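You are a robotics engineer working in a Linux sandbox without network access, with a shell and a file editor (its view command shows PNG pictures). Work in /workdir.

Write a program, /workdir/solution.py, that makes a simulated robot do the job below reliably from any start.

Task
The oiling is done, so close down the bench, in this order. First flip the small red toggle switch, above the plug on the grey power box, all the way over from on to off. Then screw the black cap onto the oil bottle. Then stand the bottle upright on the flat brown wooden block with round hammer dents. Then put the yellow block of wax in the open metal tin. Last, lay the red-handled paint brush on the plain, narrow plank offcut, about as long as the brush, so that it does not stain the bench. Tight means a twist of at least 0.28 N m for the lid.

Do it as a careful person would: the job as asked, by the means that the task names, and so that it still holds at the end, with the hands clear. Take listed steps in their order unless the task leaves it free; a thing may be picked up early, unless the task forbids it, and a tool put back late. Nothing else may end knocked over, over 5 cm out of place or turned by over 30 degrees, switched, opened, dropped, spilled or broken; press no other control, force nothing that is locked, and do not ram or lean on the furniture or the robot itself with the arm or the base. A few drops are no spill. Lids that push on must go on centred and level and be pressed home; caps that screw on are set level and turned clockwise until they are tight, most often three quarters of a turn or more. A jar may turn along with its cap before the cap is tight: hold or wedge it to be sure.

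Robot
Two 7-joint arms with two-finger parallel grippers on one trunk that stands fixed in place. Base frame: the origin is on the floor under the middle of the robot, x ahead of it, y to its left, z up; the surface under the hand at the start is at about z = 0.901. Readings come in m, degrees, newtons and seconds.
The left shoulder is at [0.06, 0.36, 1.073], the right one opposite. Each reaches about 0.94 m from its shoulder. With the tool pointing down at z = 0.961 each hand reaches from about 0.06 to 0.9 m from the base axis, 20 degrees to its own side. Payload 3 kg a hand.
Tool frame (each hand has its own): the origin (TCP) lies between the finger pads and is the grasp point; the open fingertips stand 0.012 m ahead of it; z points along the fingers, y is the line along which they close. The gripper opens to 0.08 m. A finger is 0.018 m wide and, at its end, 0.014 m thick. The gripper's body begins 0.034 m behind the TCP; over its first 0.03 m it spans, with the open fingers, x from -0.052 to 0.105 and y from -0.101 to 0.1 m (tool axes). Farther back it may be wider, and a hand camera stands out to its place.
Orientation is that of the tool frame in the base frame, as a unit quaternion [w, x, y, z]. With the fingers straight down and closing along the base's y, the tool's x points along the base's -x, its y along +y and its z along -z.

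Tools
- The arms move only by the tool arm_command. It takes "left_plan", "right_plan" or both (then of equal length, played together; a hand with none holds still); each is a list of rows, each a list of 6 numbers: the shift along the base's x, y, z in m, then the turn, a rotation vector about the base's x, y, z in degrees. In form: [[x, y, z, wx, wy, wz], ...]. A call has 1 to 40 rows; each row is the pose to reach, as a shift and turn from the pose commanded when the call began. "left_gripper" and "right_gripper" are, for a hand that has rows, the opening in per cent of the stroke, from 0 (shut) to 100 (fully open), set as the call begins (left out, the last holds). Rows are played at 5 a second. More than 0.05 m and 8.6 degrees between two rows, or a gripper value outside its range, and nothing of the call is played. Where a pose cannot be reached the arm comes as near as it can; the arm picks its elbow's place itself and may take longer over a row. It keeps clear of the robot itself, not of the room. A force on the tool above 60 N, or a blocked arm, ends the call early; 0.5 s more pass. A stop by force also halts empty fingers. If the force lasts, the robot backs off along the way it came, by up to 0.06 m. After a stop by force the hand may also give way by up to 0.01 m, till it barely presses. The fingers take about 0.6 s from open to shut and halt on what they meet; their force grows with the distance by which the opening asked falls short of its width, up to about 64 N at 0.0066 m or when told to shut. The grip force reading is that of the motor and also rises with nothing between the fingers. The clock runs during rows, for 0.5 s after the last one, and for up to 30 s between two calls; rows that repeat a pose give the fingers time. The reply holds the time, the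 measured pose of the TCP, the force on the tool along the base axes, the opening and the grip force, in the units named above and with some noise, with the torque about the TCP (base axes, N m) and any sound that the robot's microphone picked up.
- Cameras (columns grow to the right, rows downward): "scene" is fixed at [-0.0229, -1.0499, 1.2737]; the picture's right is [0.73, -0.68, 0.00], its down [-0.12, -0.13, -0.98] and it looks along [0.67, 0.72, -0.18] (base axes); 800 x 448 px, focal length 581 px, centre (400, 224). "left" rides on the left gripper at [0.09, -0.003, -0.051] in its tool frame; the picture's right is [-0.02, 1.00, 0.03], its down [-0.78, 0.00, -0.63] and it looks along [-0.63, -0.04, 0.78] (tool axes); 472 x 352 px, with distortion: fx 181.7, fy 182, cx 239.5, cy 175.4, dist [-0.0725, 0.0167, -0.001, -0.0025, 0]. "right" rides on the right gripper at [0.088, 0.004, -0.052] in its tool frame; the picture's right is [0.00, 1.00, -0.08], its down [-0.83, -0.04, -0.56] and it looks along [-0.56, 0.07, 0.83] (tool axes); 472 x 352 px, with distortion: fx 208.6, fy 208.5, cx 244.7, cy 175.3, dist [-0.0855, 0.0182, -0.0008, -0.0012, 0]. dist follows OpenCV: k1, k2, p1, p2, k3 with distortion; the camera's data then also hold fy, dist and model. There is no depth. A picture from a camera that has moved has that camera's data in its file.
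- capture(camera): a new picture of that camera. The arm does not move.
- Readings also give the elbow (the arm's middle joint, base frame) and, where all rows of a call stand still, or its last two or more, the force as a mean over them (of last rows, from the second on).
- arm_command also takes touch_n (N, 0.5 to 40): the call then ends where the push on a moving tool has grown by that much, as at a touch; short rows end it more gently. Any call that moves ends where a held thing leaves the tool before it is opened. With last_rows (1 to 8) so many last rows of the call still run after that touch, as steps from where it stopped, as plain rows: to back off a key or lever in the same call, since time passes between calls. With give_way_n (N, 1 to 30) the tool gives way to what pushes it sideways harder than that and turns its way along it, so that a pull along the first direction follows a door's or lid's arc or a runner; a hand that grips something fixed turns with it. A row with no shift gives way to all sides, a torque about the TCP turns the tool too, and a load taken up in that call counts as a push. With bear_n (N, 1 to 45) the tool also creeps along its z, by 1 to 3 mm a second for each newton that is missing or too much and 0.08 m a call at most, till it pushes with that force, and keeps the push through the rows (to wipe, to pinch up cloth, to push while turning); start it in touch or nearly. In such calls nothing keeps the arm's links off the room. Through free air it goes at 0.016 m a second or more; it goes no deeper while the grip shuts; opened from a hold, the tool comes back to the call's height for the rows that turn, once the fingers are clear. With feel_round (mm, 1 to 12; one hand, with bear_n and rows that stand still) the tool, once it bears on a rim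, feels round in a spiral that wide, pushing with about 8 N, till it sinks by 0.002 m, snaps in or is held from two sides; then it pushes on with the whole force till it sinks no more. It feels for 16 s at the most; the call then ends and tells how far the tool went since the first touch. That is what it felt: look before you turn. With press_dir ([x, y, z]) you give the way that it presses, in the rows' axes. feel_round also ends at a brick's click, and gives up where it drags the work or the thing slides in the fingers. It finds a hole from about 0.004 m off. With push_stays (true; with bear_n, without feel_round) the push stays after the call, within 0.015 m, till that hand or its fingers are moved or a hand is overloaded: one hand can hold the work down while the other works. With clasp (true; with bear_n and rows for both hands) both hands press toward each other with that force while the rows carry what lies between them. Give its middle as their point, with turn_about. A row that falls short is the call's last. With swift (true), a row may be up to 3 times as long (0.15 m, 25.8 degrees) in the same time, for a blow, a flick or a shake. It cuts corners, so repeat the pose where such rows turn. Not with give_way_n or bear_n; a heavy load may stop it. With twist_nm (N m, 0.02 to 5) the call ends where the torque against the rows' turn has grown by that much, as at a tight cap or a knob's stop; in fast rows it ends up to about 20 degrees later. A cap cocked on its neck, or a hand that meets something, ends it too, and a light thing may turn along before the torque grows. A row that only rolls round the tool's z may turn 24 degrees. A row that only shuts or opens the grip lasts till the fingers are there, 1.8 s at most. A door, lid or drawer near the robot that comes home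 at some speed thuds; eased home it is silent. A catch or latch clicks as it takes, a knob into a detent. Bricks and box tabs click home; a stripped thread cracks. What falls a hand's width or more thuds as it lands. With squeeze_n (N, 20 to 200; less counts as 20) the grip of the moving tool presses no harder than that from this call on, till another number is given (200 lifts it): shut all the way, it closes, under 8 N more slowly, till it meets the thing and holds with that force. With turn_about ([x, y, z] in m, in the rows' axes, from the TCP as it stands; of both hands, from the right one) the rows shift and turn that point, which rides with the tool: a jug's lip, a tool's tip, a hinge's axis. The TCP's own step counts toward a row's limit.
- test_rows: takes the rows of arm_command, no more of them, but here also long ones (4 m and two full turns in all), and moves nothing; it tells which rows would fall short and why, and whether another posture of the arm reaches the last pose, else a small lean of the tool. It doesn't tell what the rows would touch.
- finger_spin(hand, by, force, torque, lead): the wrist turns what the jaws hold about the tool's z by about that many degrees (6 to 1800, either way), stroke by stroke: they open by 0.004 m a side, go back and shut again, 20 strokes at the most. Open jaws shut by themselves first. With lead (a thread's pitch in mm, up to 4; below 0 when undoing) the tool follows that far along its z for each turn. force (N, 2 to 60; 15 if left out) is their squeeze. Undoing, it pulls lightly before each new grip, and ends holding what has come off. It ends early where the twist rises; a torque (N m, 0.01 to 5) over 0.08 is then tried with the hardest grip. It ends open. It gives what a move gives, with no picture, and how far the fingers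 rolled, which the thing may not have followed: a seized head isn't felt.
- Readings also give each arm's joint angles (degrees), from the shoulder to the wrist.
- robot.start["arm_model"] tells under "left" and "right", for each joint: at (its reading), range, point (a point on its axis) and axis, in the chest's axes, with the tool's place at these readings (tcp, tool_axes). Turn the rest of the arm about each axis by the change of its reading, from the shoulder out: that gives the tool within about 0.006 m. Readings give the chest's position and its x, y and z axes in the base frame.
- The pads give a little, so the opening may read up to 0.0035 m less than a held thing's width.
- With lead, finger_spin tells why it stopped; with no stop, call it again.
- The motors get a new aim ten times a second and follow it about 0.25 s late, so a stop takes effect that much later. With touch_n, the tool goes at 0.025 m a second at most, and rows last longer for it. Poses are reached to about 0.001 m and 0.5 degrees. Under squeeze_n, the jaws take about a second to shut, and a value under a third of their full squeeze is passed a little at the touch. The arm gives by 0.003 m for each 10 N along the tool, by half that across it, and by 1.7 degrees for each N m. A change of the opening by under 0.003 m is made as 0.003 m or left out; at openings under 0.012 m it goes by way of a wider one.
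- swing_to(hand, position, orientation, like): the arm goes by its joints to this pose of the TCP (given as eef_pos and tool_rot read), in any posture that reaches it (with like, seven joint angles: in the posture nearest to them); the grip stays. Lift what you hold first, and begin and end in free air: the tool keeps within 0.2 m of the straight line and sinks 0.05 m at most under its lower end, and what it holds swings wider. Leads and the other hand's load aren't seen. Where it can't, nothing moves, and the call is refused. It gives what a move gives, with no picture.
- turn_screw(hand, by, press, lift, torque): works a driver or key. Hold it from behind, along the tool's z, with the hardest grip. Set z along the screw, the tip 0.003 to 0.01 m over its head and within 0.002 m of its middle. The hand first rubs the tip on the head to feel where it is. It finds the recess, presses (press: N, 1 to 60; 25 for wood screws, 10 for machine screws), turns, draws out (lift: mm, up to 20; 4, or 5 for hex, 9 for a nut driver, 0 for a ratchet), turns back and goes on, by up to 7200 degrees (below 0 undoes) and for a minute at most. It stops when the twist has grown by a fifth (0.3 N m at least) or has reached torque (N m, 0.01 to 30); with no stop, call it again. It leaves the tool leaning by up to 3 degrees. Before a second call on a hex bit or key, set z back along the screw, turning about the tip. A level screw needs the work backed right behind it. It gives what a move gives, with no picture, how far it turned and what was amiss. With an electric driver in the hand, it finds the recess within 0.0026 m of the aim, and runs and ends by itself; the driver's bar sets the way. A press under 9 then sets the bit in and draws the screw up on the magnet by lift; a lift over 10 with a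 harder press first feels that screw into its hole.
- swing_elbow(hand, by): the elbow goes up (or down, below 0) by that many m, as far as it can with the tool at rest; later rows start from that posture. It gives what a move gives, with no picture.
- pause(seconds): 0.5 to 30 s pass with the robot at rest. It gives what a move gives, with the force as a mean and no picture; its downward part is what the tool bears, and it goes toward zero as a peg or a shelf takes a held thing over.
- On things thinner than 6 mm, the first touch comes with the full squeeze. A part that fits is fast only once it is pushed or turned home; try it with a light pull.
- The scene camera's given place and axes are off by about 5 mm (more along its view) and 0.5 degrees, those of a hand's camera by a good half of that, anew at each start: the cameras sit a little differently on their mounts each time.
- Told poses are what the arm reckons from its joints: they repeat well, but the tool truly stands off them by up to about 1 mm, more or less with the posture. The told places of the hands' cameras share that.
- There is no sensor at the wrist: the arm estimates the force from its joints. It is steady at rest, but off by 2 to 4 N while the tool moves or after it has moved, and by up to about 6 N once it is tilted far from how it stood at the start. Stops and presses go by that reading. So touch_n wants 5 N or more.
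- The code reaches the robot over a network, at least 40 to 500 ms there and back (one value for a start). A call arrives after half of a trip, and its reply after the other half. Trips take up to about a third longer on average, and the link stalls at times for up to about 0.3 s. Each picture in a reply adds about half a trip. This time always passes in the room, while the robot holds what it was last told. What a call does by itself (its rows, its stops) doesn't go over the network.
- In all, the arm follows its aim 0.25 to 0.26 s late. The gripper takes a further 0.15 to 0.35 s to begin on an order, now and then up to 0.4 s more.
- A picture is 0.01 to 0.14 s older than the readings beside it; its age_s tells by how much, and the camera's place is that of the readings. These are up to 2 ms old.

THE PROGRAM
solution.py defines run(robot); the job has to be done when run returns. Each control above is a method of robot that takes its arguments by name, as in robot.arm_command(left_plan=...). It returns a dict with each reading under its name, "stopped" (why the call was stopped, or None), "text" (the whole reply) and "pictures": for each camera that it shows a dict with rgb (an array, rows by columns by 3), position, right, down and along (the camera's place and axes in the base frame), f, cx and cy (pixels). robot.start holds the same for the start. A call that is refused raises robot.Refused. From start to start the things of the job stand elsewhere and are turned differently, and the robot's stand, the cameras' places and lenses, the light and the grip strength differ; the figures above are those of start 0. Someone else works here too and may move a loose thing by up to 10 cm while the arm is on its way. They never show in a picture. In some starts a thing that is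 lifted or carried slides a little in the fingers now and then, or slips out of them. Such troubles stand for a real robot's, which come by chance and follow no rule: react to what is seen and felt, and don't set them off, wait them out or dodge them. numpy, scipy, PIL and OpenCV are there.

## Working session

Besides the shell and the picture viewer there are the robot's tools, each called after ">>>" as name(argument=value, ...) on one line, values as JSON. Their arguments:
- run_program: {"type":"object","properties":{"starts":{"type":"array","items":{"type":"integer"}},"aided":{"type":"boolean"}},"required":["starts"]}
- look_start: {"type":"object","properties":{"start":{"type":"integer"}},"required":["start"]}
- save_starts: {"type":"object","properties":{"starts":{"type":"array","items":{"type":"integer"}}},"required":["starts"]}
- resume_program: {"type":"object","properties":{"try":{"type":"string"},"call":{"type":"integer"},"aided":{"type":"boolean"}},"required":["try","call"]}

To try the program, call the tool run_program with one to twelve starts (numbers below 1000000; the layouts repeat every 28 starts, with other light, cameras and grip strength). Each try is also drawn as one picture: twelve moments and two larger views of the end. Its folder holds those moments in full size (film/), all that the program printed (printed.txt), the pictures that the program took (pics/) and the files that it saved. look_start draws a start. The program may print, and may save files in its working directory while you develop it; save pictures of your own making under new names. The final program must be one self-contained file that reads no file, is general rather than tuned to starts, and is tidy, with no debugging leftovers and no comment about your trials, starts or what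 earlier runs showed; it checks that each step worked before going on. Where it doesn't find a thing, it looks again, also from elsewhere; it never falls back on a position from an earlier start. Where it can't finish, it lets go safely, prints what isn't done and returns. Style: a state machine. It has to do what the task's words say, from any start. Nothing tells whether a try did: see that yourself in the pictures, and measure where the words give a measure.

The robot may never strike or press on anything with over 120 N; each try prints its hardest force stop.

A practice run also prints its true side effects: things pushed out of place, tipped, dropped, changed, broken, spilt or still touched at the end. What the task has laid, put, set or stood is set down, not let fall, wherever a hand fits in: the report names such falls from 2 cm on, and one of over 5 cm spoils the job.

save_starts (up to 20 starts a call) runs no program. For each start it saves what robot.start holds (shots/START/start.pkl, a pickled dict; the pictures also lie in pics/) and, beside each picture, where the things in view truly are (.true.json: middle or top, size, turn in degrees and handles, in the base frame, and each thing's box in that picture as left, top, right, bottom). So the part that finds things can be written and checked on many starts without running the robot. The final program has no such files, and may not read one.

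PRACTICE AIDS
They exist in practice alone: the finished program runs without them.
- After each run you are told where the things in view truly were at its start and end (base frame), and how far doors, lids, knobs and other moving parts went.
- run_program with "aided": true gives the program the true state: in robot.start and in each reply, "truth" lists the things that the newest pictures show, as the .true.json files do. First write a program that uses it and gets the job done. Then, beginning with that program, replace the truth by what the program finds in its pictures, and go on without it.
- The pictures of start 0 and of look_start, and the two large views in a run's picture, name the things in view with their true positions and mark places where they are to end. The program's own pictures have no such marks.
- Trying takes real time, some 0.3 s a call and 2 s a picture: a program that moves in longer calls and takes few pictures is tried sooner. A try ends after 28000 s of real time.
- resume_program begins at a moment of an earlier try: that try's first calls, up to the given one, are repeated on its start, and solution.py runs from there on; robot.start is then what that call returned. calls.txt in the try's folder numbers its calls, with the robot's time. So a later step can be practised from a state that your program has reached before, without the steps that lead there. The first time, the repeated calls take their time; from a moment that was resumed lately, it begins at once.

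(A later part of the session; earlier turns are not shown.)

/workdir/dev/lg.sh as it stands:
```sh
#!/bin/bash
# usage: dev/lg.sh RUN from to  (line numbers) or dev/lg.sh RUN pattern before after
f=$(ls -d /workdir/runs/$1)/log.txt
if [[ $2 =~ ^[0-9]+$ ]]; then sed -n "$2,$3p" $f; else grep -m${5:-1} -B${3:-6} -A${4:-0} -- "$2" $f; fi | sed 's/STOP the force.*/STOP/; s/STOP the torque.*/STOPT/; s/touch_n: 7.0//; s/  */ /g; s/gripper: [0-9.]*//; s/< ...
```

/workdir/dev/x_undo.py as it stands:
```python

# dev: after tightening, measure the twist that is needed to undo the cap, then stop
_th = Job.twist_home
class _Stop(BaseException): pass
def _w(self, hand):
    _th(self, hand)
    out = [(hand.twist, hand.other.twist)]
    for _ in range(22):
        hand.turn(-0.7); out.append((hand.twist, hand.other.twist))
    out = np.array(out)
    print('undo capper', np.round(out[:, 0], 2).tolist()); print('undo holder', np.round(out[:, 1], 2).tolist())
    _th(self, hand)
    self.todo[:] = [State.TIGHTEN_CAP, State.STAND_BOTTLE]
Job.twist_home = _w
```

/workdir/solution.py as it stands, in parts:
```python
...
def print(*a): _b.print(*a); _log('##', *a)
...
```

```bash
cd /workdir && for s in 1 9 20 14 26; do echo == $s; grep -E 'tighten|twist_home|bring_second' runs/026_start$s/log.txt | grep -v snap | sed 's/STOP the torque.*/STOPT/' | cut -c1-150 | awk 'NR<=18 || NR>=34'; done
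```

```text
== 1
63 t111 l go<travel<bring_second_hand n27 p500.0,-222.3,1049.5 o79.9 F1,-1,-1 Mz-0.22 q67,21,-15,106,133,24,-136 gripper: 100.0  
64 t112 l move<tighten_cap n5 p521.8,-277.0,1039.6 o79.9 F1,1,-1 Mz-0.33 q   
65 t114 l grip<tighten_cap n1 p521.4,-277.4,1039.6 o63.4 F2,1,-1 Mz-0.39 q squeeze_n: 200, gripper: 0.0  
66 t115 r turn<twist_home<tighten_cap n30 p523.2,-281.8,1130.1 o30.6 F0,0,-4 Mz0.29 q twist_nm: 0.28 STOPT
67 t116 r turn<twist_home<tighten_cap n1 p523.1,-281.7,1130.0 o30.6 F1,1,-4 Mz0.43 q   
68 t117 r turn<twist_home<tighten_cap n1 p523.0,-281.7,1129.9 o30.6 F0,0,-4 Mz0.57 q   
69 t118 r turn<twist_home<tighten_cap n1 p523.1,-281.7,1130.0 o30.6 F1,0,-3 Mz0.44 q   
70 t119 r turn<tighten_cap n1 p523.3,-281.8,1130.1 o30.6 F-0,1,-4 Mz-0.06 q   
71 t120 r turn<tighten_cap n1 p523.3,-281.8,1130.1 o30.6 F0,1,-3 Mz-0.18 q   
72 t120 r turn<tighten_cap n1 p523.3,-281.8,1130.1 o30.6 F-1,0,-3 Mz-0.15 q   
73 t121 r turn<tighten_cap n1 p523.3,-281.8,1130.1 o30.6 F-0,1,-3 Mz-0.19 q   
74 t122 r turn<tighten_cap n1 p523.4,-281.8,1130.1 o30.6 F-0,1,-3 Mz-0.16 q   
75 t123 r turn<tighten_cap n1 p523.4,-281.8,1130.2 o30.6 F-0,1,-3 Mz-0.13 q   
76 t124 r turn<tighten_cap n1 p523.4,-281.8,1130.2 o30.6 F-0,2,-3 Mz-0.10 q   
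77 t125 r turn<tighten_cap n1 p523.4,-281.8,1130.2 o30.6 F1,2,-3 Mz-0.08 q   
78 t126 r turn<tighten_cap n1 p523.4,-281.8,1130.2 o30.6 F-1,2,-3 Mz-0.07 q   
79 t127 r turn<tighten_cap n1 p523.4,-281.8,1130.2 o30.6 F0,1,-4 Mz-0.13 q   
80 t127 r turn<tighten_cap n1 p523.4,-281.8,1130.2 o30.6 F-0,1,-3 Mz-0.15 q   
96 t144 l grip<tighten_cap n1 p520.9,-277.5,1039.0 o79.9 F-1,-1,0 Mz-0.18 q gripper: 100.0  
97 t145 l move<tighten_cap n3 p499.9,-222.0,1049.7 o79.9 F-0,0,-1 Mz-0.13 q   
== 9
60 t106 l go<travel<bring_second_hand n27 p606.5,-207.8,1041.4 o79.9 F1,3,1 Mz-0.37 q35,32,16,89,127,13,-141 gripper: 100.0  
61 t108 l move<tighten_cap n5 p633.6,-259.3,1032.9 o79.9 F-1,2,1 Mz-0.32 q   
62 t110 l grip<tighten_cap n1 p633.0,-259.5,1032.0 o63.2 F-1,3,3 Mz-0.43 q squeeze_n: 200, gripper: 0.0  
63 t111 r turn<twist_home<tighten_cap n30 p636.1,-263.4,1123.0 o30.5 F-0,1,-4 Mz0.04 q twist_nm: 0.28 STOPT
64 t112 r turn<twist_home<tighten_cap n1 p635.9,-263.2,1122.7 o30.5 F-2,2,-4 Mz0.18 q   
65 t113 r turn<twist_home<tighten_cap n1 p635.7,-263.2,1122.5 o30.5 F-1,2,-3 Mz0.44 q   
66 t114 r turn<twist_home<tighten_cap n1 p635.8,-263.4,1122.8 o30.5 F1,1,-3 Mz0.23 q   
67 t115 r turn<tighten_cap n1 p636.0,-263.4,1123.0 o30.5 F0,2,-2 Mz0.03 q   
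68 t116 r turn<tighten_cap n1 p636.0,-263.4,1123.0 o30.5 F1,2,-2 Mz0.06 q   
69 t116 r turn<tighten_cap n1 p636.1,-263.4,1123.0 o30.5 F1,1,-3 Mz0.04 q   
70 t117 r turn<tighten_cap n1 p636.1,-263.4,1123.0 o30.5 F-1,0,-3 Mz-0.07 q   
71 t118 r turn<tighten_cap n1 p636.1,-263.4,1123.0 o30.5 F0,1,-4 Mz-0.01 q   
72 t119 r turn<tighten_cap n1 p636.1,-263.4,1123.0 o30.5 F0,1,-4 Mz0.01 q   
73 t120 r turn<tighten_cap n1 p636.1,-263.4,1123.0 o30.5 F1,2,-5 Mz0.08 q   
74 t121 r turn<tighten_cap n1 p636.1,-263.4,1123.0 o30.5 F-0,2,-4 Mz-0.06 q   
75 t122 r turn<tighten_cap n1 p636.1,-263.4,1123.0 o30.5 F-0,2,-4 Mz-0.14 q   
76 t122 r turn<tighten_cap n1 p636.2,-263.4,1123.0 o30.5 F0,1,-4 Mz-0.08 q   
77 t123 r turn<tighten_cap n1 p636.2,-263.4,1123.0 o30.5 F0,1,-3 Mz-0.13 q   
93 t140 l grip<tighten_cap n1 p632.9,-259.5,1031.0 o79.9 F-0,2,1 Mz-0.38 q gripper: 100.0  
94 t141 l move<tighten_cap n2 p606.3,-207.4,1042.0 o79.9 F2,0,2 Mz-0.48 q   
== 20
57 t105 l go<travel<bring_second_hand n27 p626.0,-178.1,1054.4 o80.0 F1,-3,-3 Mz-0.26 q66,33,-34,98,127,53,-127 gripper: 100.0  
58 t106 l go<travel<bring_second_hand n0 p626.4,-178.0,1054.0 o80.0 F-0,-1,-2 Mz-0.16 q59,31,-25,98,124,50,-129 by: 0.3  
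59 t108 l move<tighten_cap n5 p640.4,-236.4,1044.1 o80.0 F1,-2,-2 Mz-0.23 q   
60 t109 l grip<tighten_cap n1 p640.5,-236.5,1044.0 o62.8 F1,-2,-3 Mz-0.23 q squeeze_n: 200, gripper: 0.0  
61 t110 r turn<twist_home<tighten_cap n30 p641.7,-240.8,1133.6 o30.4 F0,1,-2 Mz0.19 q twist_nm: 0.28 STOPT
62 t111 r turn<twist_home<tighten_cap n1 p641.6,-240.8,1133.6 o30.4 F-0,1,-2 Mz0.31 q   
63 t112 r turn<twist_home<tighten_cap n1 p641.6,-240.8,1133.6 o30.4 F-0,1,-2 Mz0.49 q   
64 t113 r turn<twist_home<tighten_cap n1 p641.7,-240.8,1133.5 o30.4 F0,1,-1 Mz0.32 q   
65 t114 r turn<tighten_cap n1 p641.8,-240.9,1133.6 o30.4 F0,1,-1 Mz0.01 q   
66 t115 r turn<tighten_cap n1 p641.8,-240.9,1133.7 o30.4 F1,1,-1 Mz-0.10 q   
67 t116 r turn<tighten_cap n1 p641.8,-240.9,1133.7 o30.4 F1,1,-1 Mz-0.11 q   
68 t117 r turn<tighten_cap n1 p641.8,-240.9,1133.7 o30.4 F1,1,-0 Mz-0.19 q   
69 t118 r turn<tighten_cap n1 p641.8,-240.9,1133.7 o30.4 F1,1,-1 Mz-0.09 q   
70 t119 r turn<tighten_cap n1 p641.6,-241.0,1133.6 o30.4 F1,2,-1 Mz-0.06 q   
71 t120 r turn<tighten_cap n1 p641.6,-241.0,1133.6 o30.4 F1,2,-1 Mz-0.09 q   
72 t120 r turn<tighten_cap n1 p641.6,-241.0,1133.6 o30.4 F0,2,-1 Mz-0.02 q   
73 t121 r turn<tighten_cap n1 p641.6,-241.0,1133.6 o30.4 F0,1,-1 Mz-0.03 q   
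74 t122 r turn<tighten_cap n1 p641.6,-241.0,1133.6 o30.4 F-0,1,-1 Mz-0.19 q   
90 t139 r turn<twist_home<tighten_cap n1 p641.4,-241.0,1133.4 o30.4 F1,2,-1 Mz0.29 q   
91 t140 l grip<tighten_cap n1 p640.1,-236.7,1044.0 o80.0 F1,-2,-4 Mz-0.25 q gripper: 100.0  
92 t141 l move<tighten_cap n3 p626.4,-178.3,1053.5 o80.0 F-0,-4,-2 Mz-0.09 q   
== 14
82 t158 l go<travel<bring_second_hand n25 p620.3,-93.0,1051.5 o80.0 F-1,2,-2 Mz-0.02 q43,25,-17,106,107,65,-129 gripper: 100.0  
83 t160 l move<tighten_cap n5 p624.4,-151.9,1041.2 o80.0 F0,2,0 Mz0.15 q   
84 t162 l grip<tighten_cap n1 p624.5,-152.3,1040.7 o63.1 F-0,1,0 Mz0.06 q squeeze_n: 200, gripper: 0.0  
85 t163 r turn<twist_home<tighten_cap n30 p623.9,-156.7,1130.6 o30.2 F2,2,-3 Mz-0.37 q twist_nm: 0.28 STOPT
86 t164 r turn<twist_home<tighten_cap n1 p624.0,-156.7,1130.7 o30.2 F1,2,-3 Mz-0.28 q   
87 t165 r turn<twist_home<tighten_cap n1 p623.9,-156.7,1130.7 o30.2 F0,1,-2 Mz0.04 q   
88 t166 r turn<twist_home<tighten_cap n1 p624.0,-156.5,1130.7 o30.2 F0,1,-2 Mz0.11 q   
89 t166 r turn<twist_home<tighten_cap n1 p624.0,-156.6,1130.6 o30.2 F0,2,-2 Mz0.03 q   
90 t167 r turn<twist_home<tighten_cap n1 p624.0,-156.5,1130.7 o30.2 F0,1,-2 Mz0.20 q   
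91 t168 r turn<twist_home<tighten_cap n1 p624.0,-156.5,1130.7 o30.2 F0,1,-2 Mz0.05 q   
92 t169 r turn<twist_home<tighten_cap n1 p624.0,-156.5,1130.6 o30.2 F0,1,-2 Mz-0.06 q   
93 t170 r turn<twist_home<tighten_cap n1 p624.0,-156.5,1130.6 o30.2 F0,1,-2 Mz-0.22 q   
94 t171 r turn<twist_home<tighten_cap n30 p624.1,-156.9,1130.6 o30.2 F-0,2,-2 Mz-0.28 q twist_nm: 0.28 STOPT
95 t172 r turn<twist_home<tighten_cap n1 p624.1,-156.7,1130.6 o30.2 F0,2,-2 Mz-0.10 q   
96 t173 r turn<twist_home<tighten_cap n1 p624.1,-156.7,1130.6 o30.2 F-0,2,-2 Mz0.09 q   
97 t174 r turn<twist_home<tighten_cap n1 p624.2,-156.7,1130.5 o30.2 F-1,2,-2 Mz0.27 q   
98 t175 r turn<twist_home<tighten_cap n1 p624.2,-156.7,1130.5 o30.2 F-0,1,-2 Mz0.28 q   
99 t176 r turn<twist_home<tighten_cap n1 p624.2,-156.6,1130.5 o30.2 F-0,1,-2 Mz0.37 q   
115 t191 r turn<tighten_cap n1 p624.3,-156.1,1130.7 o30.2 F0,2,-2 Mz-0.55 q   
116 t192 r turn<tighten_cap n1 p624.5,-156.1,1130.5 o30.2 F0,2,-2 Mz-0.57 q   
117 t193 r turn<tighten_cap n1 p624.6,-156.1,1130.5 o30.2 F0,2,-2 Mz-0.60 q   
118 t194 r turn<tighten_cap n1 p624.7,-156.1,1130.5 o30.2 F-0,2,-3 Mz-0.62 q   
119 t195 r turn<tighten_cap n1 p624.7,-156.1,1130.5 o30.2 F-1,2,-2 Mz-0.59 q   
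120 t196 r turn<tighten_cap n1 p624.2,-156.1,1130.6 o30.2 F1,1,-2 Mz-0.58 q   
121 t196 r turn<tighten_cap n1 p624.5,-156.1,1130.6 o30.2 F0,1,-2 Mz-0.51 q   
122 t197 r turn<tighten_cap n1 p624.6,-156.1,1130.6 o30.2 F-0,2,-2 Mz-0.59 q   
123 t198 r turn<tighten_cap n1 p624.7,-156.1,1130.6 o30.2 F-0,2,-2 Mz-0.59 q   
124 t199 r turn<tighten_cap n1 p624.2,-156.1,1130.7 o30.2 F1,2,-2 Mz-0.53 q   
125 t200 r turn<tighten_cap n1 p624.5,-156.1,1130.6 o30.2 F1,2,-3 Mz-0.49 q   
126 t201 r turn<tighten_cap n1 p624.6,-156.1,1130.6 o30.2 F1,2,-3 Mz-0.49 q   
127 t202 r turn<tighten_cap n1 p624.7,-156.2,1130.6 o30.2 F0,2,-3 Mz-0.49 q   
128 t203 r turn<tighten_cap n1 p624.5,-156.2,1130.6 o30.2 F0,2,-2 Mz-0.58 q   
129 t204 r turn<tighten_cap n1 p624.6,-156.2,1130.6 o30.2 F0,2,-2 Mz-0.61 q   
130 t204 r turn<tighten_cap n1 p623.9,-156.5,1130.5 o30.2 F2,2,-3 Mz-0.49 q   
131 t206 r turn<twist_home<tighten_cap n30 p624.0,-156.1,1130.4 o30.2 F1,1,-2 Mz-0.56 q twist_nm: 0.28 STOPT
132 t206 r turn<twist_home<tighten_cap n1 p624.2,-156.0,1130.4 o30.2 F0,1,-2 Mz-0.52 q   
133 t208 r turn<twist_home<tighten_cap n1 p624.0,-156.1,1130.4 o30.2 F0,1,-2 Mz-0.19 q   
134 t208 r turn<twist_home<tighten_cap n1 p624.3,-155.8,1130.6 o30.2 F1,1,-2 Mz-0.05 q   
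135 t209 r turn<twist_home<tighten_cap n1 p624.3,-155.8,1130.6 o30.2 F1,1,-2 Mz-0.01 q   
136 t210 r turn<twist_home<tighten_cap n1 p624.3,-155.8,1130.6 o30.2 F0,1,-3 Mz0.12 q   
137 t211 r turn<twist_home<tighten_cap n1 p624.2,-155.8,1130.6 o30.2 F0,1,-3 Mz0.11 q   
138 t212 r turn<twist_home<tighten_cap n1 p624.2,-155.8,1130.6 o30.2 F0,1,-3 Mz0.20 q   
139 t213 r turn<twist_home<tighten_cap n1 p624.2,-155.8,1130.6 o30.2 F0,1,-3 Mz0.09 q   
140 t215 r turn<twist_home<tighten_cap n30 p624.1,-156.0,1130.5 o30.2 F-0,2,-2 Mz-0.06 q twist_nm: 0.28 STOPT
141 t216 r turn<twist_home<tighten_cap n1 p624.2,-155.9,1130.5 o30.2 F-1,2,-2 Mz-0.10 q   
142 t217 r turn<twist_home<tighten_cap n1 p624.2,-155.9,1130.4 o30.2 F-0,2,-2 Mz-0.02 q   
143 t218 r turn<twist_home<tighten_cap n1 p624.1,-155.7,1130.4 o30.2 F-1,1,-2 Mz0.33 q   
144 t219 r turn<twist_home<tighten_cap n1 p624.1,-155.5,1130.4 o30.2 F-1,1,-2 Mz0.50 q   
145 t220 r turn<twist_home<tighten_cap n1 p624.2,-155.7,1130.3 o30.2 F-0,1,-2 Mz0.34 q   
146 t221 l grip<tighten_cap n1 p623.3,-151.9,1040.4 o80.0 F-0,1,0 Mz0.10 q gripper: 100.0  
147 t222 l move<tighten_cap n3 p621.4,-93.0,1052.2 o80.0 F-1,0,1 Mz0.25 q   
== 26
87 t142 l go<travel<bring_second_hand n29 p646.4,-265.1,1047.7 o80.1 F-3,3,3 Mz0.27 q50,44,-0,71,110,14,-115 gripper: 100.0  
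88 t143 l move<tighten_cap n5 p674.3,-318.5,1039.4 o80.1 F-1,1,4 Mz0.22 q   
89 t145 l grip<tighten_cap n1 p674.7,-318.4,1038.7 o62.3 F-2,1,3 Mz0.24 q squeeze_n: 200, gripper: 0.0  
90 t146 r turn<twist_home<tighten_cap n30 p676.3,-322.2,1122.6 o30.4 F-0,0,-2 Mz0.36 q twist_nm: 0.28 STOPT
91 t147 r turn<twist_home<tighten_cap n1 p676.4,-322.2,1122.6 o30.4 F-1,0,-2 Mz0.48 q   
92 t148 r turn<twist_home<tighten_cap n1 p676.3,-322.3,1122.6 o30.4 F-1,-0,-2 Mz0.69 q   
93 t149 r turn<twist_home<tighten_cap n1 p676.4,-322.3,1122.7 o30.4 F-2,0,-2 Mz0.87 q   
94 t150 r turn<twist_home<tighten_cap n1 p676.5,-322.2,1122.7 o30.4 F-1,1,-2 Mz0.75 q   
95 t151 r turn<tighten_cap n1 p676.6,-322.1,1122.6 o30.4 F-1,1,-2 Mz0.34 q   
96 t151 r turn<tighten_cap n1 p676.6,-322.1,1122.5 o30.4 F-1,1,-2 Mz0.06 q   
97 t152 r turn<tighten_cap n1 p676.5,-322.1,1122.4 o30.4 F-1,1,-2 Mz0.06 q   
98 t153 r turn<tighten_cap n1 p676.5,-322.1,1122.5 o30.4 F-1,1,-2 Mz0.05 q   
99 t154 r turn<tighten_cap n1 p676.5,-322.1,1122.5 o30.4 F-1,2,-2 Mz0.05 q   
100 t155 r turn<tighten_cap n1 p676.5,-322.1,1122.5 o30.4 F-1,1,-3 Mz0.05 q   
101 t156 r turn<tighten_cap n1 p676.5,-322.1,1122.5 o30.4 F-1,2,-3 Mz0.06 q   
102 t157 r turn<tighten_cap n1 p676.5,-322.1,1122.5 o30.4 F-1,1,-3 Mz0.09 q   
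103 t158 r turn<tighten_cap n1 p676.5,-322.1,1122.5 o30.4 F-1,1,-3 Mz0.06 q   
104 t158 r turn<tighten_cap n1 p676.5,-322.1,1122.6 o30.4 F-1,1,-3 Mz0.04 q   
120 t174 r turn<twist_home<tighten_cap n1 p676.6,-322.6,1122.8 o30.4 F-2,1,-3 Mz0.80 q   
121 t175 r turn<twist_home<tighten_cap n1 p676.8,-322.5,1122.8 o30.4 F-1,2,-2 Mz0.40 q   
122 t176 l grip<tighten_cap n1 p675.0,-319.1,1038.6 o80.1 F-2,1,3 Mz0.24 q gripper: 100.0  
123 t178 l move<tighten_cap n3 p646.3,-264.7,1048.3 o80.1 F-0,0,3 Mz0.23 q   
```

```bash
cd /workdir && head -c 1500 runs/026_start5/printed.txt; dev/lg.sh 026_start5 14 75
```

```text
SEAT_CAP: the cap's thread has not caught
call 64 go<put_back<clear_hands: stopped in row 7 (right hand): the force on the tool passed its limit at 82 N (the readings are from after the stop); the commanded pose is now the me
RECOVER: the right arm was stopped: stopped in row 7 (right hand): the force on the tool passed its limit at 82 N (the readings are from after the stop); the commanded pose is now the measured one
call 66 go<put_back<clear_hands: stopped in row 5 (right hand): the force on the tool passed its limit at 73 N (the readings are from after the stop); the commanded pose is now the me
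RECOVER: the right arm was stopped: stopped in row 5 (right hand): the force on the tool passed its limit at 73 N (the readings are from after the stop); the commanded pose is now the measured one
call 68 go<put_back<clear_hands: stopped in row 4 (right hand): the force on the tool passed its limit at 75 N (the readings are from after the stop); the commanded pose is now the me
RECOVER: the right arm was stopped: stopped in row 4 (right hand): the force on the tool passed its limit at 75 N (the readings are from after the stop); the commanded pose is now the measured one
call 70 go<put_back<clear_hands: stopped in row 4 (right hand): the force on the tool passed its limit at 85 N (the readings are from after the stop); the commanded pose is now the me
RECOVER: the right arm was stopped: stopped in row 4 (right hand): the force on the tool passed its limit at 85 N (the readings are27 snap#13 r switch_off
 refine switch_off [ 910.3 -515.3 899.8] yaw-39 s0.38
 refine switch_off [ 909.5 -514.6 899.8] yaw-34 s0.00
28 t53 r go n12 p530.2,-209.6,985.2 o53.8 F-1,-1,1 Mz-0.09 q14,-3,3,136,-0,47,62  
29 snap#14 r seize<pick_up<seat_cap
 locate cap True [ 533.1 -209.3 899.8] yaw0 s0.50 true [ 532. -210. 907.] yaw-34.0
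30 t54 r go n1 p534.3,-210.0,984.3 o53.8 F-2,-1,1 Mz-0.11 q14,-2,3,135,0,47,63  
31 t58 r feel<seize<pick_up n11 p532.9,-209.4,915.0 o53.8 F0,-1,0 Mz-0.07 q 
32 t60 r grip<seize<pick_up n1 p533.1,-209.4,915.4 o30.7 F0,-1,-0 Mz-0.11 q squeeze_n: 40,  
33 t62 r move<seize<pick_up n4 p532.5,-209.4,984.5 o30.7 F0,-0,-0 Mz-0.08 q 
34 snap#15 r cap_is_upside_down<seat_cap
35 t65 r go n9 p749.9,-67.1,1114.5 o30.7 F-1,-1,1 Mz-0.10 q20,44,5,47,-4,90,69 
36 snap#16 r carry<seat_cap
 grasp [ 0.1 -0.1 15.6] [-0.3 0.1 -0. ] held [ 749.9 -67.1 1098.9] yaw-45 s0.50 true [ 750. -68. 1106.] yaw-34.0
 locate bottle True [751.2 -64.7 899.8] yaw0 s0.37 true [752. -67. 983.] yaw-149.0
37 t67 r go n1 p751.8,-65.1,1113.6 o30.7 F-1,-1,0 Mz-0.04 q20,44,5,46,-4,90,69 
38 t70 r turn<sight_neck<seat_cap n9 p751.5,-65.2,1113.9 o30.7 F0,0,0 Mz-0.15 q 
39 snap#17 r sight_neck<seat_cap
 locate bottle True [753.9 -70.2 899.8] yaw0 s0.39 true [752. -67. 983.] yaw-149.0
 refine sight_neck [ 751.4 -65.3 1097.6] yaw125 s0.32
40 t71 r tap_onto_neck<seat_cap n2 p751.8,-67.0,1088.5 o30.7 F-0,0,-0 Mz-0.07 q 
41 t73 r feel<tap_onto_neck<seat_cap n8 p753.0,-67.3,1083.2 o30.7 F-1,-1,2 Mz-0.02 q STOP
42 t74 r tap_onto_neck<seat_cap n2 p751.3,-68.1,1089.2 o30.7 F-1,0,1 Mz-0.09 q 
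43 t76 r feel<tap_onto_neck<seat_cap n7 p752.2,-68.2,1083.4 o30.7 F-0,-1,0 Mz0.01 q STOP
44 t77 r tap_onto_neck<seat_cap n2 p751.6,-66.6,1088.7 o30.7 F-1,0,1 Mz-0.06 q 
45 t79 r feel<tap_onto_neck<seat_cap n8 p751.9,-66.3,1083.4 o30.7 F-2,-1,1 Mz0.06 q STOP
46 t80 r tap_onto_neck<seat_cap n2 p752.5,-68.7,1088.7 o30.7 F-2,-1,0 Mz0.02 q 
47 t83 r feel<tap_onto_neck<seat_cap n8 p754.6,-69.2,1073.9 o30.7 F-2,-1,1 Mz0.00 q STOP
48 t84 r grip<seat_cap n1 p754.6,-69.2,1073.9 o30.7 F-2,-1,1 Mz0.00 q squeeze_n: 200,  
49 t88 r stroke<seat_cap n16 p754.0,-67.6,1072.9 o30.7 F-1,0,0 Mz-0.07 q 
50 t90 r grip<regrip<stroke n1 p753.9,-68.9,1073.0 o43.8 F-2,-0,0 Mz-0.05 q  
51 t91 r turn<regrip<stroke n5 p754.4,-68.1,1073.0 o43.8 F-1,0,1 Mz-0.05 q 
52 t93 r grip<regrip<stroke n1 p754.5,-68.4,1072.9 o30.7 F-1,-0,0 Mz-0.08 q squeeze_n: 200,  
53 t97 r stroke<seat_cap n16 p754.4,-67.9,1071.9 o30.7 F-0,0,1 Mz-0.12 q 
54 t98 r grip<regrip<stroke n1 p754.4,-68.8,1072.0 o43.8 F-1,-0,1 Mz-0.16 q  
55 t100 r turn<regrip<stroke n5 p754.5,-68.3,1072.3 o43.8 F-1,1,-0 Mz-0.09 q 
56 t102 r grip<regrip<stroke n1 p754.6,-68.1,1072.0 o30.7 F0,1,0 Mz-0.01 q squeeze_n: 200,  
57 t106 r stroke<seat_cap n16 p754.5,-68.1,1071.5 o30.7 F-2,2,2 Mz-0.08 q 
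58 t107 r grip<regrip<stroke n1 p754.4,-68.3,1071.5 o43.8 F-2,0,1 Mz-0.10 q  
59 t109 r turn<regrip<stroke n5 p754.9,-68.7,1071.2 o43.8 F-1,1,2 Mz-0.08 q 
60 t111 r grip<regrip<stroke n1 p754.2,-68.0,1071.2 o30.7 F-1,-0,2 Mz-0.08 q squeeze_n: 200,  
61 t113 r move<shift<lift_by_cap n4 p754.6,-69.0,1126.0 o30.7 F0,0,-3 Mz-0.01 q 
62 snap#18 r lift_by_cap<seat_cap
 refine lift_by_cap [749.8 -61.1 899.8] yaw0 s0.18
## SEAT_CAP: the cap's thread has not caught
63 t115 r move<rise<clear_hands n3 p714.3,-85.7,1175.8 o30.7 F-0,-0,-2 Mz-0.01 q 
## call 64 go<put_back<clear_hands: stopped in row 7 (right hand): the force on the tool passed its limit at 82 N (the readings are from after the stop); the commanded po
64 t117 r go<put_back<clear_hands n8 p596.2,-167.8,1068.4 o32.0 F0,-0,-2 Mz-0.05 q-8,2,28,118,-1,56,-100 STOP
## RECOVER: the right arm was stopped: stopped in row 7 (right hand): the force on the tool passed its limit at 82 N (the readings are from after the stop); the commanded
65 t118 r move<rise<clear_hands n2 p597.0,-166.6,1119.5 o32.0 F0,-1,-3 Mz-0.18 q 
## call 66 go<put_back<clear_hands: stopped in row 5 (right hand): the force on the tool passed its limit at 73 N (the readings are from after the stop); the commanded po
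66 t120 r go<put_back<clear_hands n5 p565.6,-189.8,1062.8 o32.6 F-2,-0,3 Mz-0.03 q-8,-5,26,126,3,53,-104 STOP
## RECOVER: the right arm was stopped: stopped in row 5 (right hand): the force on the tool passed its limit at 73 N (the readings are from after the stop); the commanded
67 t121 r move<rise<clear_hands n2 p565.6,-189.8,1111.3 o32.6 F-2,1,-3 Mz-0.09 q 
## call 68 go<put_back<clear_hands: stopped in row 4 (right hand): the force on the tool passed its limit at 75 N (the readings are from after the stop); the commanded po
68 t123 r go<put_back<clear_hands n4 p553.9,-199.2,1062.8 o32.6 F-2,0,6 Mz-0.08 q-7,-7,24,129,4,53,-106 STOP
## RECOVER: the right arm was stopped: stopped in row 4 (right hand): the force on the tool passed its limit at 75 N (the readings are from after the stop); the commanded
69 t124 r move<rise<clear_hands n2 p554.4,-199.3,1110.9 o32.6 F-0,1,-2 Mz-0.19 q 
## call 70 go<put_back<clear_hands: stopped in row 4 (right hand): the force on the tool passed its limit at 85 N (the readings are from after the stop); the commanded po
70 t126 r go<put_back<clear_hands n4 p547.8,-203.7,1063.0 o32.6 F-2,0,5 Mz-0.07 q-6,-8,23,130,4,53,-106 STOP
## RECOVER: the right arm was stopped: stopped in row 4 (right hand): the force on the tool passed its limit at 85 N (the readings are from after the stop); the commanded
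71 t127 r move<rise<clear_hands n2 p547.2,-203.9,1111.1 o32.6 F-1,0,-4 Mz-0.20 q 
```

View /workdir/runs/026_start5/film.png

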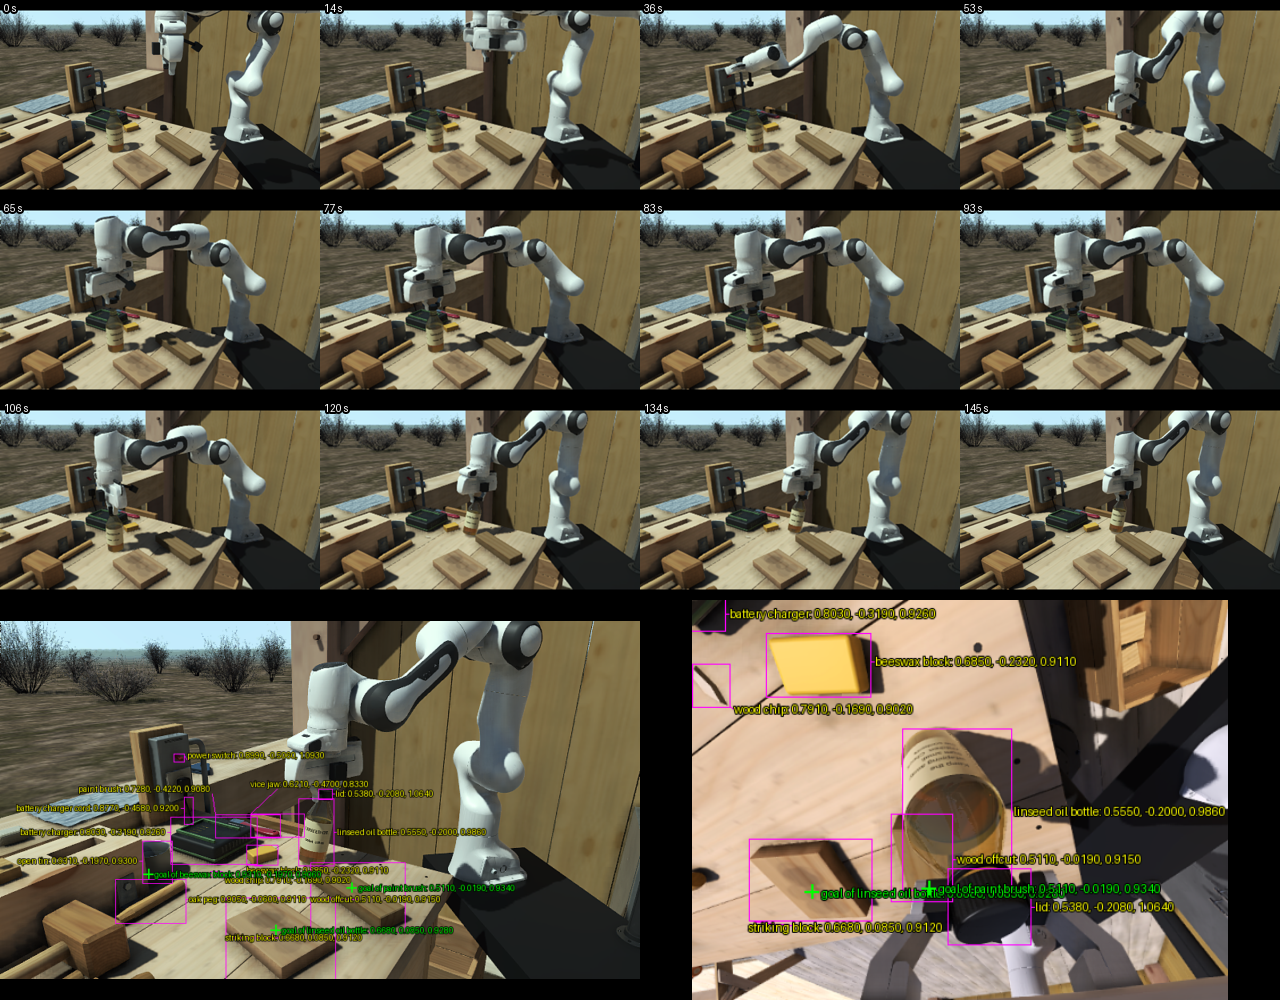

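```bash
cd /workdir; grep -E 'twist_home' runs/026_start14/log.txt | sed -n 14,32p | cut -c1-110; sed -n 85,92p runs/026_start26/calls.txt | cut -c1-200; cat > dev/e_thread.py <<'E'
import numpy as np
from scipy.spatial.transform import Rotation
def run(robot):
    rd = dict(robot.start); T = {}
    def yaw(side):
        m = Rotation.from_quat(rd[side+'_tool_rot'], scalar_first=True).as_matrix()
        v = m[:, 1]; return np.degrees(np.arctan2(v[1], v[0]))
    y0, l0, b = yaw('right'), yaw('left'), rd['left_moment'][2]
    print('bias', rd['right_moment'][2], b)
    cmd = [0]
    def step(a):
        r = robot.arm_command(right_plan=[[0,0,0,0,0,-a]]); rd.update(r); cmd[0] += a
        for t in r.get('truth', []): T[t['name']] = t
        rel = (T['linseed oil bottle']['yaw'] - T['lid']['yaw']) % 360 if 'lid' in T else -1
        print('%.1f r%.1f l%.1f M%.2f %.2f rel%.0f %s' % (cmd[0], y0-yaw('right'), l0-yaw('left'), rd['right_moment'][2], b-rd['left_moment'][2], rel, r.get('heard') or ''), end=' | ')
        return b-rd['left_moment'][2]
    for level in (0.45, 1.0):
        print('\nup', level)
        for _ in range(22):
            if step(0.7) > level: break
        print('\ndown')
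        for _ in range(9): step(-0.7)
    print(T['lid'])
E
cp dev/e_thread.py solution.py
```

```text
98 t175 r turn<twist_home<tighten_cap n1 p624.2,-156.7,1130.5 o30.2 F-0,1,-2 Mz0.28 q   
99 t176 r turn<twist_home<tighten_cap n1 p624.2,-156.6,1130.5 o30.2 F-0,1,-2 Mz0.37 q   
100 t177 r turn<twist_home<tighten_cap n1 p624.2,-156.6,1130.5 o30.2 F0,1,-2 Mz0.30 q   
101 t178 r turn<twist_home<tighten_cap n1 p624.2,-156.6,1130.5 o30.2 F0,1,-2 Mz0.36 q   
102 t179 r turn<twist_home<tighten_cap n1 p624.2,-156.6,1130.5 o30.2 F0,1,-2 Mz0.33 q   
103 t180 r turn<twist_home<tighten_cap n30 p624.0,-156.3,1130.4 o30.2 F1,1,-3 Mz-0.11 q twist_nm: 0.28 STOP th
104 t181 r turn<twist_home<tighten_cap n1 p624.7,-155.8,1130.5 o30.2 F-0,0,-2 Mz-0.11 q   
105 t182 r turn<twist_home<tighten_cap n1 p624.6,-155.8,1130.5 o30.2 F-0,1,-2 Mz0.15 q   
106 t183 r turn<twist_home<tighten_cap n1 p624.5,-155.8,1130.4 o30.2 F-1,1,-2 Mz0.37 q   
107 t184 r turn<twist_home<tighten_cap n1 p624.4,-155.7,1130.4 o30.2 F-1,0,-2 Mz0.62 q   
108 t185 r turn<twist_home<tighten_cap n1 p624.7,-155.6,1130.4 o30.2 F-0,0,-2 Mz0.38 q   
131 t206 r turn<twist_home<tighten_cap n30 p624.0,-156.1,1130.4 o30.2 F1,1,-2 Mz-0.56 q twist_nm: 0.28 STOP th
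132 t206 r turn<twist_home<tighten_cap n1 p624.2,-156.0,1130.4 o30.2 F0,1,-2 Mz-0.52 q   
133 t208 r turn<twist_home<tighten_cap n1 p624.0,-156.1,1130.4 o30.2 F0,1,-2 Mz-0.19 q   
134 t208 r turn<twist_home<tighten_cap n1 p624.3,-155.8,1130.6 o30.2 F1,1,-2 Mz-0.05 q   
135 t209 r turn<twist_home<tighten_cap n1 p624.3,-155.8,1130.6 o30.2 F1,1,-2 Mz-0.01 q   
136 t210 r turn<twist_home<tighten_cap n1 p624.3,-155.8,1130.6 o30.2 F0,1,-3 Mz0.12 q   
137 t211 r turn<twist_home<tighten_cap n1 p624.2,-155.8,1130.6 o30.2 F0,1,-3 Mz0.11 q   
138 t212 r turn<twist_home<tighten_cap n1 p624.2,-155.8,1130.6 o30.2 F0,1,-3 Mz0.20 q   
85 134.7 s arm_command
86 134.8 s capture
87 141.7 s arm_command
88 143.4 s arm_command
89 145.1 s arm_command
90 146.2 s arm_command
91 147.1 s arm_command
92 147.9 s arm_command
```

>>> resume_program(try="026_start26", call=89, aided=true)

```text
start 26: the program ran to its end; ended at 173 s after 32 calls; force stops 0; side effects: oil bottle is still touched; oil bottle/cap is still touched; picture: runs/027_start26/film.png
truly, at the start (base frame, m): power switch middle [0.808, -0.638, 1.106], turned to 24.9 degrees (shut -25.0, open 25.0); linseed oil bottle middle [0.678, -0.323, 0.983], turned -143.0 degrees; striking block middle [0.736, -0.067, 0.911], turned 81.0 degrees; beeswax block middle [0.521, -0.247, 0.911], turned 62.0 degrees; open tin middle [0.852, -0.301, 0.93], turned -65.0 degrees; paint brush middle [0.618, -0.51, 0.908], turned -40.0 degrees; wood offcut middle [0.497, -0.123, 0.917], turned 61.0 degrees; lid middle [0.552, -0.361, 0.907], turned -100.0 degrees; vice jaw middle [0.538, -0.564, 0.833], slid to -0.0 (shut -0.07, open 0.049)
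truly, at the end (base frame, m): power switch middle [0.808, -0.638, 1.093], turned to -25.0 degrees (shut -25.0, open 25.0); linseed oil bottle middle [0.677, -0.323, 1.037], turned -172.0 degrees; striking block middle [0.736, -0.067, 0.911], turned 81.0 degrees; beeswax block middle [0.521, -0.247, 0.911], turned 62.0 degrees; open tin middle [0.852, -0.301, 0.93], turned -65.0 degrees; paint brush middle [0.618, -0.51, 0.908], turned -40.0 degrees; wood offcut middle [0.497, -0.123, 0.917], turned 61.0 degrees; lid middle [0.677, -0.323, 1.117], turned 133.0 degrees; wood chip middle [0.764, -0.288, 0.901], turned 128.0 degrees; battery charger middle [0.739, -0.44, 0.926], turned -48.0 degrees; oak peg middle [0.83, -0.173, 0.911], turned -165.0 degrees; battery charger cord middle [0.793, -0.588, 0.92]; battery charger plug middle [0.807, -0.638, 1.014], turned -138.0 degrees; vice jaw middle [0.538, -0.564, 0.833], slid to -0.0 (shut -0.07, open 0.049); wing nut middle [0.945, -0.537, 0.918], turned -48.0 degrees; vice handle middle [0.537, -0.565, 0.799], turned to -0.0 degrees (shut 0.0, open 360.0)
truly, parts that move: power switch turns from -25 (shut) to 25 (open) degrees: 24.9 at the start, -25 to 24.9 on the way, -25 at the end; vice jaw slides from -70 (shut) to 49 (open) mm: -0 at the start, -0 to -0 on the way, -0 at the end; vice handle turns from 0 (shut) to 360 (open) degrees: -0 at the start, -0 to -0 on the way, -0 at the end; square lock nut turns from 0 (shut) to 180 (open) degrees: 180 at the start, 180 to 180 on the way, 180 at the end; bolt drawer slides from 0 (shut) to 330 (open) mm: 0 at the start, 0 to 0 on the way, 0 at the end
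bias 0.06 0.24

up 0.45
0.7 r0.3 l0.1 M0.28 0.05 rel58  | 1.4 r1.0 l0.7 M0.42 0.32 rel58  | 2.1 r1.7 l1.2 M0.66 0.60 rel59  | 
down
1.4 r1.6 l1.2 M0.64 0.55 rel58  | 0.7 r0.9 l0.8 M0.38 0.28 rel58  | -0.0 r0.3 l0.3 M0.18 0.05 rel58  | -0.7 r-0.6 l0.0 M0.06 -0.10 rel57  | -1.4 r-1.4 l0.0 M0.05 -0.10 rel57  | -2.1 r-1.9 l0.0 M0.02 -0.09 rel56  | -2.8 r-2.8 l0.0 M0.02 -0.10 rel55  | -3.5 r-3.5 l0.0 M0.02 -0.10 rel54  | -4.2 r-4.0 l0.0 M0.04 -0.09 rel54  | 
up 1.0
-3.5 r-3.5 l-0.0 M0.11 -0.08 rel54  | -2.8 r-3.0 l-0.0 M0.08 -0.07 rel55  | -2.1 r-2.2 l-0.0 M0.18 -0.08 rel56  | -1.4 r-1.6 l-0.0 M0.11 -0.07 rel56  | -0.7 r-0.7 l-0.0 M0.08 -0.07 rel57  | 0.0 r-0.3 l-0.0 M0.11 -0.07 rel58  | 0.7 r0.3 l0.1 M0.25 0.04 rel58  | 1.4 r1.1 l0.8 M0.51 0.40 rel58  | 2.1 r1.7 l1.1 M0.80 0.69 rel59  | 2.8 r2.2 l1.6 M0.92 0.86 rel58  | 3.5 r2.9 l1.8 M1.12 1.10 rel59  | 
down
2.8 r2.6 l1.7 M1.02 1.01 rel58  | 2.1 r2.2 l1.3 M0.81 0.76 rel59  | 1.4 r1.6 l1.0 M0.64 0.61 rel58  | 0.7 r1.1 l0.6 M0.39 0.32 rel58  | -0.0 r0.4 l0.3 M0.12 0.05 rel58  | -0.7 r-0.5 l-0.0 M-0.08 -0.07 rel57  | -1.4 r-1.6 l-0.0 M0.01 -0.07 rel56  | -2.1 r-2.1 l-0.2 M-0.07 -0.06 rel56  | -2.8 r-2.8 l-0.0 M-0.05 -0.01 rel55  | {'name': 'lid', 'centre': [0.677, -0.323, 1.117], 'size': [0.032, 0.032, 0.016], 'yaw': 133.0, 'tilt': 0, 'foot_top_z': [1.109, 1.125]}
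```

>>> resume_program(try="026_start14", call=84, aided=true)

```text
start 14: the program ran to its end; ended at 217 s after 62 calls; force stops 0; side effects: oil bottle is still touched; oil bottle/cap is still touched; picture: runs/028_start14/film.png
truly, at the start (base frame, m): power switch middle [0.851, -0.524, 1.109], turned to 24.9 degrees (shut -25.0, open 25.0); linseed oil bottle middle [0.623, -0.158, 0.987], turned 25.0 degrees; striking block middle [0.669, 0.064, 0.916], turned -92.0 degrees; beeswax block middle [0.657, -0.266, 0.915], turned -131.0 degrees; open tin middle [0.858, -0.242, 0.934], turned 155.0 degrees; paint brush middle [0.654, -0.42, 0.911], turned -45.0 degrees; wood offcut middle [0.451, -0.016, 0.92], turned 154.0 degrees
truly, at the end (base frame, m): power switch middle [0.851, -0.524, 1.096], turned to -25.0 degrees (shut -25.0, open 25.0); linseed oil bottle middle [0.625, -0.157, 1.042], turned -23.0 degrees; striking block middle [0.669, 0.064, 0.916], turned -92.0 degrees; beeswax block middle [0.657, -0.266, 0.915], turned -131.0 degrees; open tin middle [0.858, -0.242, 0.934], turned 155.0 degrees; paint brush middle [0.654, -0.42, 0.911], turned -45.0 degrees; wood offcut middle [0.451, -0.016, 0.92], turned 154.0 degrees; lid middle [0.624, -0.157, 1.121], turned 149.0 degrees; wood chip middle [0.762, -0.192, 0.905], turned 90.0 degrees; oak peg middle [0.782, -0.063, 0.914], turned -145.0 degrees; battery charger middle [0.754, -0.338, 0.93], turned -40.0 degrees; bolt drawer middle [0.637, 0.073, 0.755], slid to 0.0 (shut 0.0, open 0.33); wooden mallet middle [0.986, 0.139, 0.938], turned 58.0 degrees; vice jaw middle [0.573, -0.49, 0.836], slid to -0.0 (shut -0.07, open 0.049); battery charger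 cord middle [0.829, -0.477, 0.923]; vice handle middle [0.572, -0.491, 0.803], turned to -0.0 degrees (shut 0.0, open 360.0)
truly, parts that move: power switch turns from -25 (shut) to 25 (open) degrees: 24.9 at the start, -25 to 24.9 on the way, -25 at the end; vice jaw slides from -70 (shut) to 49 (open) mm: -0 at the start, -0 to -0 on the way, -0 at the end; vice handle turns from 0 (shut) to 360 (open) degrees: -0 at the start, -0 to -0 on the way, -0 at the end; bolt drawer slides from 0 (shut) to 330 (open) mm: 0 at the start, 0 to 0 on the way, 0 at the end
bias -0.24 0.06

up 0.45
0.7 r0.4 l0.3 M-0.09 0.18 rel173  | 1.4 r1.5 l0.4 M-0.08 0.23 rel174  | 2.1 r2.1 l0.4 M-0.09 0.23 rel174  | 2.8 r2.7 l0.6 M-0.12 0.24 rel175  | 3.5 r3.2 l0.4 M0.02 0.26 rel175  | 4.2 r4.3 l0.6 M0.01 0.28 rel176  | 4.9 r4.7 l0.5 M0.06 0.27 rel177  | 5.6 r5.5 l0.5 M-0.04 0.27 rel178  | 6.3 r6.0 l0.6 M-0.01 0.27 rel178  | 7.0 r6.8 l0.6 M0.12 0.30 rel179  | 7.7 r7.9 l0.6 M0.12 0.27 rel180  | 8.4 r8.2 l0.7 M0.22 0.29 rel180  | 9.1 r9.3 l0.6 M-0.01 0.29 rel181  | 9.8 r9.6 l0.6 M0.01 0.30 rel182  | 10.5 r10.4 l0.7 M0.10 0.33 rel183  | 11.2 r11.1 l0.7 M0.20 0.34 rel183  | 11.9 r11.9 l0.7 M0.12 0.29 rel184  | 12.6 r12.4 l0.7 M0.16 0.31 rel185  | 13.3 r13.3 l0.7 M0.03 0.33 rel185  | 14.0 r14.0 l0.7 M-0.01 0.33 rel186  | 14.7 r14.5 l0.7 M0.03 0.33 rel187  | 15.4 r15.3 l0.8 M0.14 0.32 rel187  | 
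down
14.7 r15.0 l0.4 M-0.12 0.12 rel187  | 14.0 r14.3 l0.1 M-0.42 -0.15 rel187  | 13.3 r13.6 l-0.5 M-0.58 -0.36 rel187  | 12.6 r13.2 l-0.7 M-0.82 -0.41 rel186  | 11.9 r12.4 l-0.7 M-0.76 -0.43 rel186  | 11.2 r11.6 l-0.6 M-0.73 -0.39 rel185  | 10.5 r10.8 l-0.6 M-0.78 -0.39 rel184  | 9.8 r9.8 l-0.7 M-0.70 -0.38 rel183  | 9.1 r9.3 l-0.5 M-0.88 -0.36 rel182  | 
up 1.0
9.8 r9.6 l-0.2 M-0.66 -0.18 rel183  | 10.5 r10.2 l0.0 M-0.18 0.03 rel183  | 11.2 r10.9 l0.6 M0.06 0.41 rel183  | 11.9 r11.7 l0.7 M0.10 0.53 rel184  | 12.6 r12.5 l0.7 M0.10 0.53 rel185  | 13.3 r13.5 l0.7 M0.10 0.53 rel185  | 14.0 r13.8 l0.8 M0.13 0.54 rel186  | 14.7 r14.8 l0.7 M-0.01 0.54 rel187  | 15.4 r15.3 l0.7 M0.01 0.54 rel187  | 16.1 r16.3 l0.7 M0.00 0.55 rel188  | 16.8 r16.5 l0.7 M0.07 0.56 rel189  | 17.5 r17.2 l0.7 M0.17 0.52 rel189  | 18.2 r18.3 l0.7 M0.21 0.53 rel190  | 18.9 r18.8 l0.7 M0.23 0.51 rel191  | 19.6 r19.5 l0.8 M0.27 0.55 rel191  | 20.3 r19.9 l1.1 M0.50 0.71 rel192  | 21.0 r20.7 l1.6 M0.72 0.94 rel192  | 21.7 r21.9 l1.7 M0.76 0.95 rel192  | 22.4 r22.4 l1.4 M0.78 0.88 rel192  | 23.1 r22.9 l1.7 M0.88 0.86 rel192  | 23.8 r23.6 l1.8 M0.97 0.91 rel192  | 24.5 r24.5 l1.8 M1.00 0.95 rel192  | 
down
23.8 r24.0 l1.4 M0.61 0.81 rel191  | 23.1 r23.4 l1.0 M0.29 0.54 rel192  | 22.4 r22.8 l0.7 M0.17 0.20 rel191  | 21.7 r22.2 l0.1 M-0.29 -0.22 rel191  | 21.0 r21.4 l-0.3 M-0.43 -0.50 rel191  | 20.3 r20.5 l-0.5 M-0.66 -0.62 rel190  | 19.6 r19.7 l-0.5 M-0.61 -0.61 rel189  | 18.9 r18.9 l-0.5 M-0.64 -0.69 rel188  | 18.2 r18.3 l-0.5 M-0.70 -0.68 rel188  | {'name': 'lid', 'centre': [0.624, -0.157, 1.121], 'size': [0.032, 0.032, 0.016], 'yaw': 149.0, 'tilt': 1, 'foot_top_z': [1.113, 1.13]}
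```

```bash
cd /workdir && dev/lg.sh 026_start14 'lift_by_cap' 16 2; grep END runs/026_start*/log.txt | sed 's/.*open tin//' 
```

```text
64 t118 r feel<tap_onto_neck<seat_cap n8 p624.2,-158.5,1087.3 o30.8 F1,1,2 Mz-0.11 q STOP
65 t119 r tap_onto_neck<seat_cap n2 p623.4,-157.3,1093.9 o30.8 F1,1,1 Mz-0.28 q 
66 t122 r feel<tap_onto_neck<seat_cap n8 p624.1,-157.2,1078.2 o30.8 F-0,1,2 Mz-0.20 q STOP
67 t123 r grip<seat_cap n1 p624.1,-157.2,1078.2 o30.6 F-0,1,2 Mz-0.21 q squeeze_n: 200,  
68 t127 r stroke<seat_cap n16 p623.7,-157.3,1076.9 o30.6 F1,1,1 Mz-0.06 q 
69 t128 r grip<regrip<stroke n1 p623.7,-157.3,1076.9 o43.5 F1,2,0 Mz-0.06 q  
70 t130 r turn<regrip<stroke n5 p624.2,-156.9,1077.4 o43.5 F0,1,1 Mz-0.06 q 
71 t132 r grip<regrip<stroke n1 p623.7,-156.8,1077.1 o30.6 F1,1,1 Mz-0.25 q squeeze_n: 200,  
72 t137 r stroke<seat_cap n16 p623.8,-156.9,1076.9 o30.6 F-0,2,1 Mz-0.18 q 
73 t139 r grip<regrip<stroke n1 p624.0,-156.8,1076.4 o43.5 F-0,2,1 Mz-0.30 q  
74 t140 r turn<regrip<stroke n5 p624.3,-156.8,1076.6 o43.5 F-0,1,0 Mz-0.24 q 
75 t142 r grip<regrip<stroke n1 p624.2,-157.0,1076.5 o30.4 F0,1,0 Mz-0.24 q squeeze_n: 200,  
76 t146 r stroke<seat_cap n16 p623.9,-156.6,1075.8 o30.4 F0,0,1 Mz-0.39 q 
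77 t147 r grip<regrip<stroke n1 p623.9,-156.6,1075.7 o44.5 F0,1,-0 Mz-0.39 q  
78 t149 r turn<regrip<stroke n5 p624.3,-157.0,1075.3 o44.5 F1,3,1 Mz-0.17 q 
79 t151 r grip<regrip<stroke n1 p623.8,-156.9,1075.5 o30.2 F1,2,1 Mz-0.28 q squeeze_n: 200,  
80 t152 r move<shift<lift_by_cap n4 p624.1,-156.7,1130.2 o30.2 F1,1,-2 Mz-0.29 q 
81 snap#20 r lift_by_cap<seat_cap
 refine lift_by_cap [ 620. -157.1 904.7] yaw0 s0.11
', 0, [0.902, 0.964]), ('lid', 0, [1.081, 1.097]), ('linseed oil bottle', 0, [0.926, 1.094])]
', 0, [0.903, 0.965]), ('lid', 0, [1.085, 1.101]), ('linseed oil bottle', 0, [0.929, 1.097])]
', 0, [0.908, 0.97]), ('lid', 0, [1.089, 1.105]), ('linseed oil bottle', 0, [0.933, 1.101])]
', 0, [0.899, 0.961]), ('lid', 0, [1.078, 1.094]), ('linseed oil bottle', 0, [0.923, 1.091])]
', 0, [0.899, 0.961]), ('lid', 14, [1.052, 1.076]), ('linseed oil bottle', 14, [0.894, 1.079])]
', 0, [0.895, 0.957]), ('lid', 0, [1.077, 1.093]), ('linseed oil bottle', 0, [0.922, 1.09])]
```

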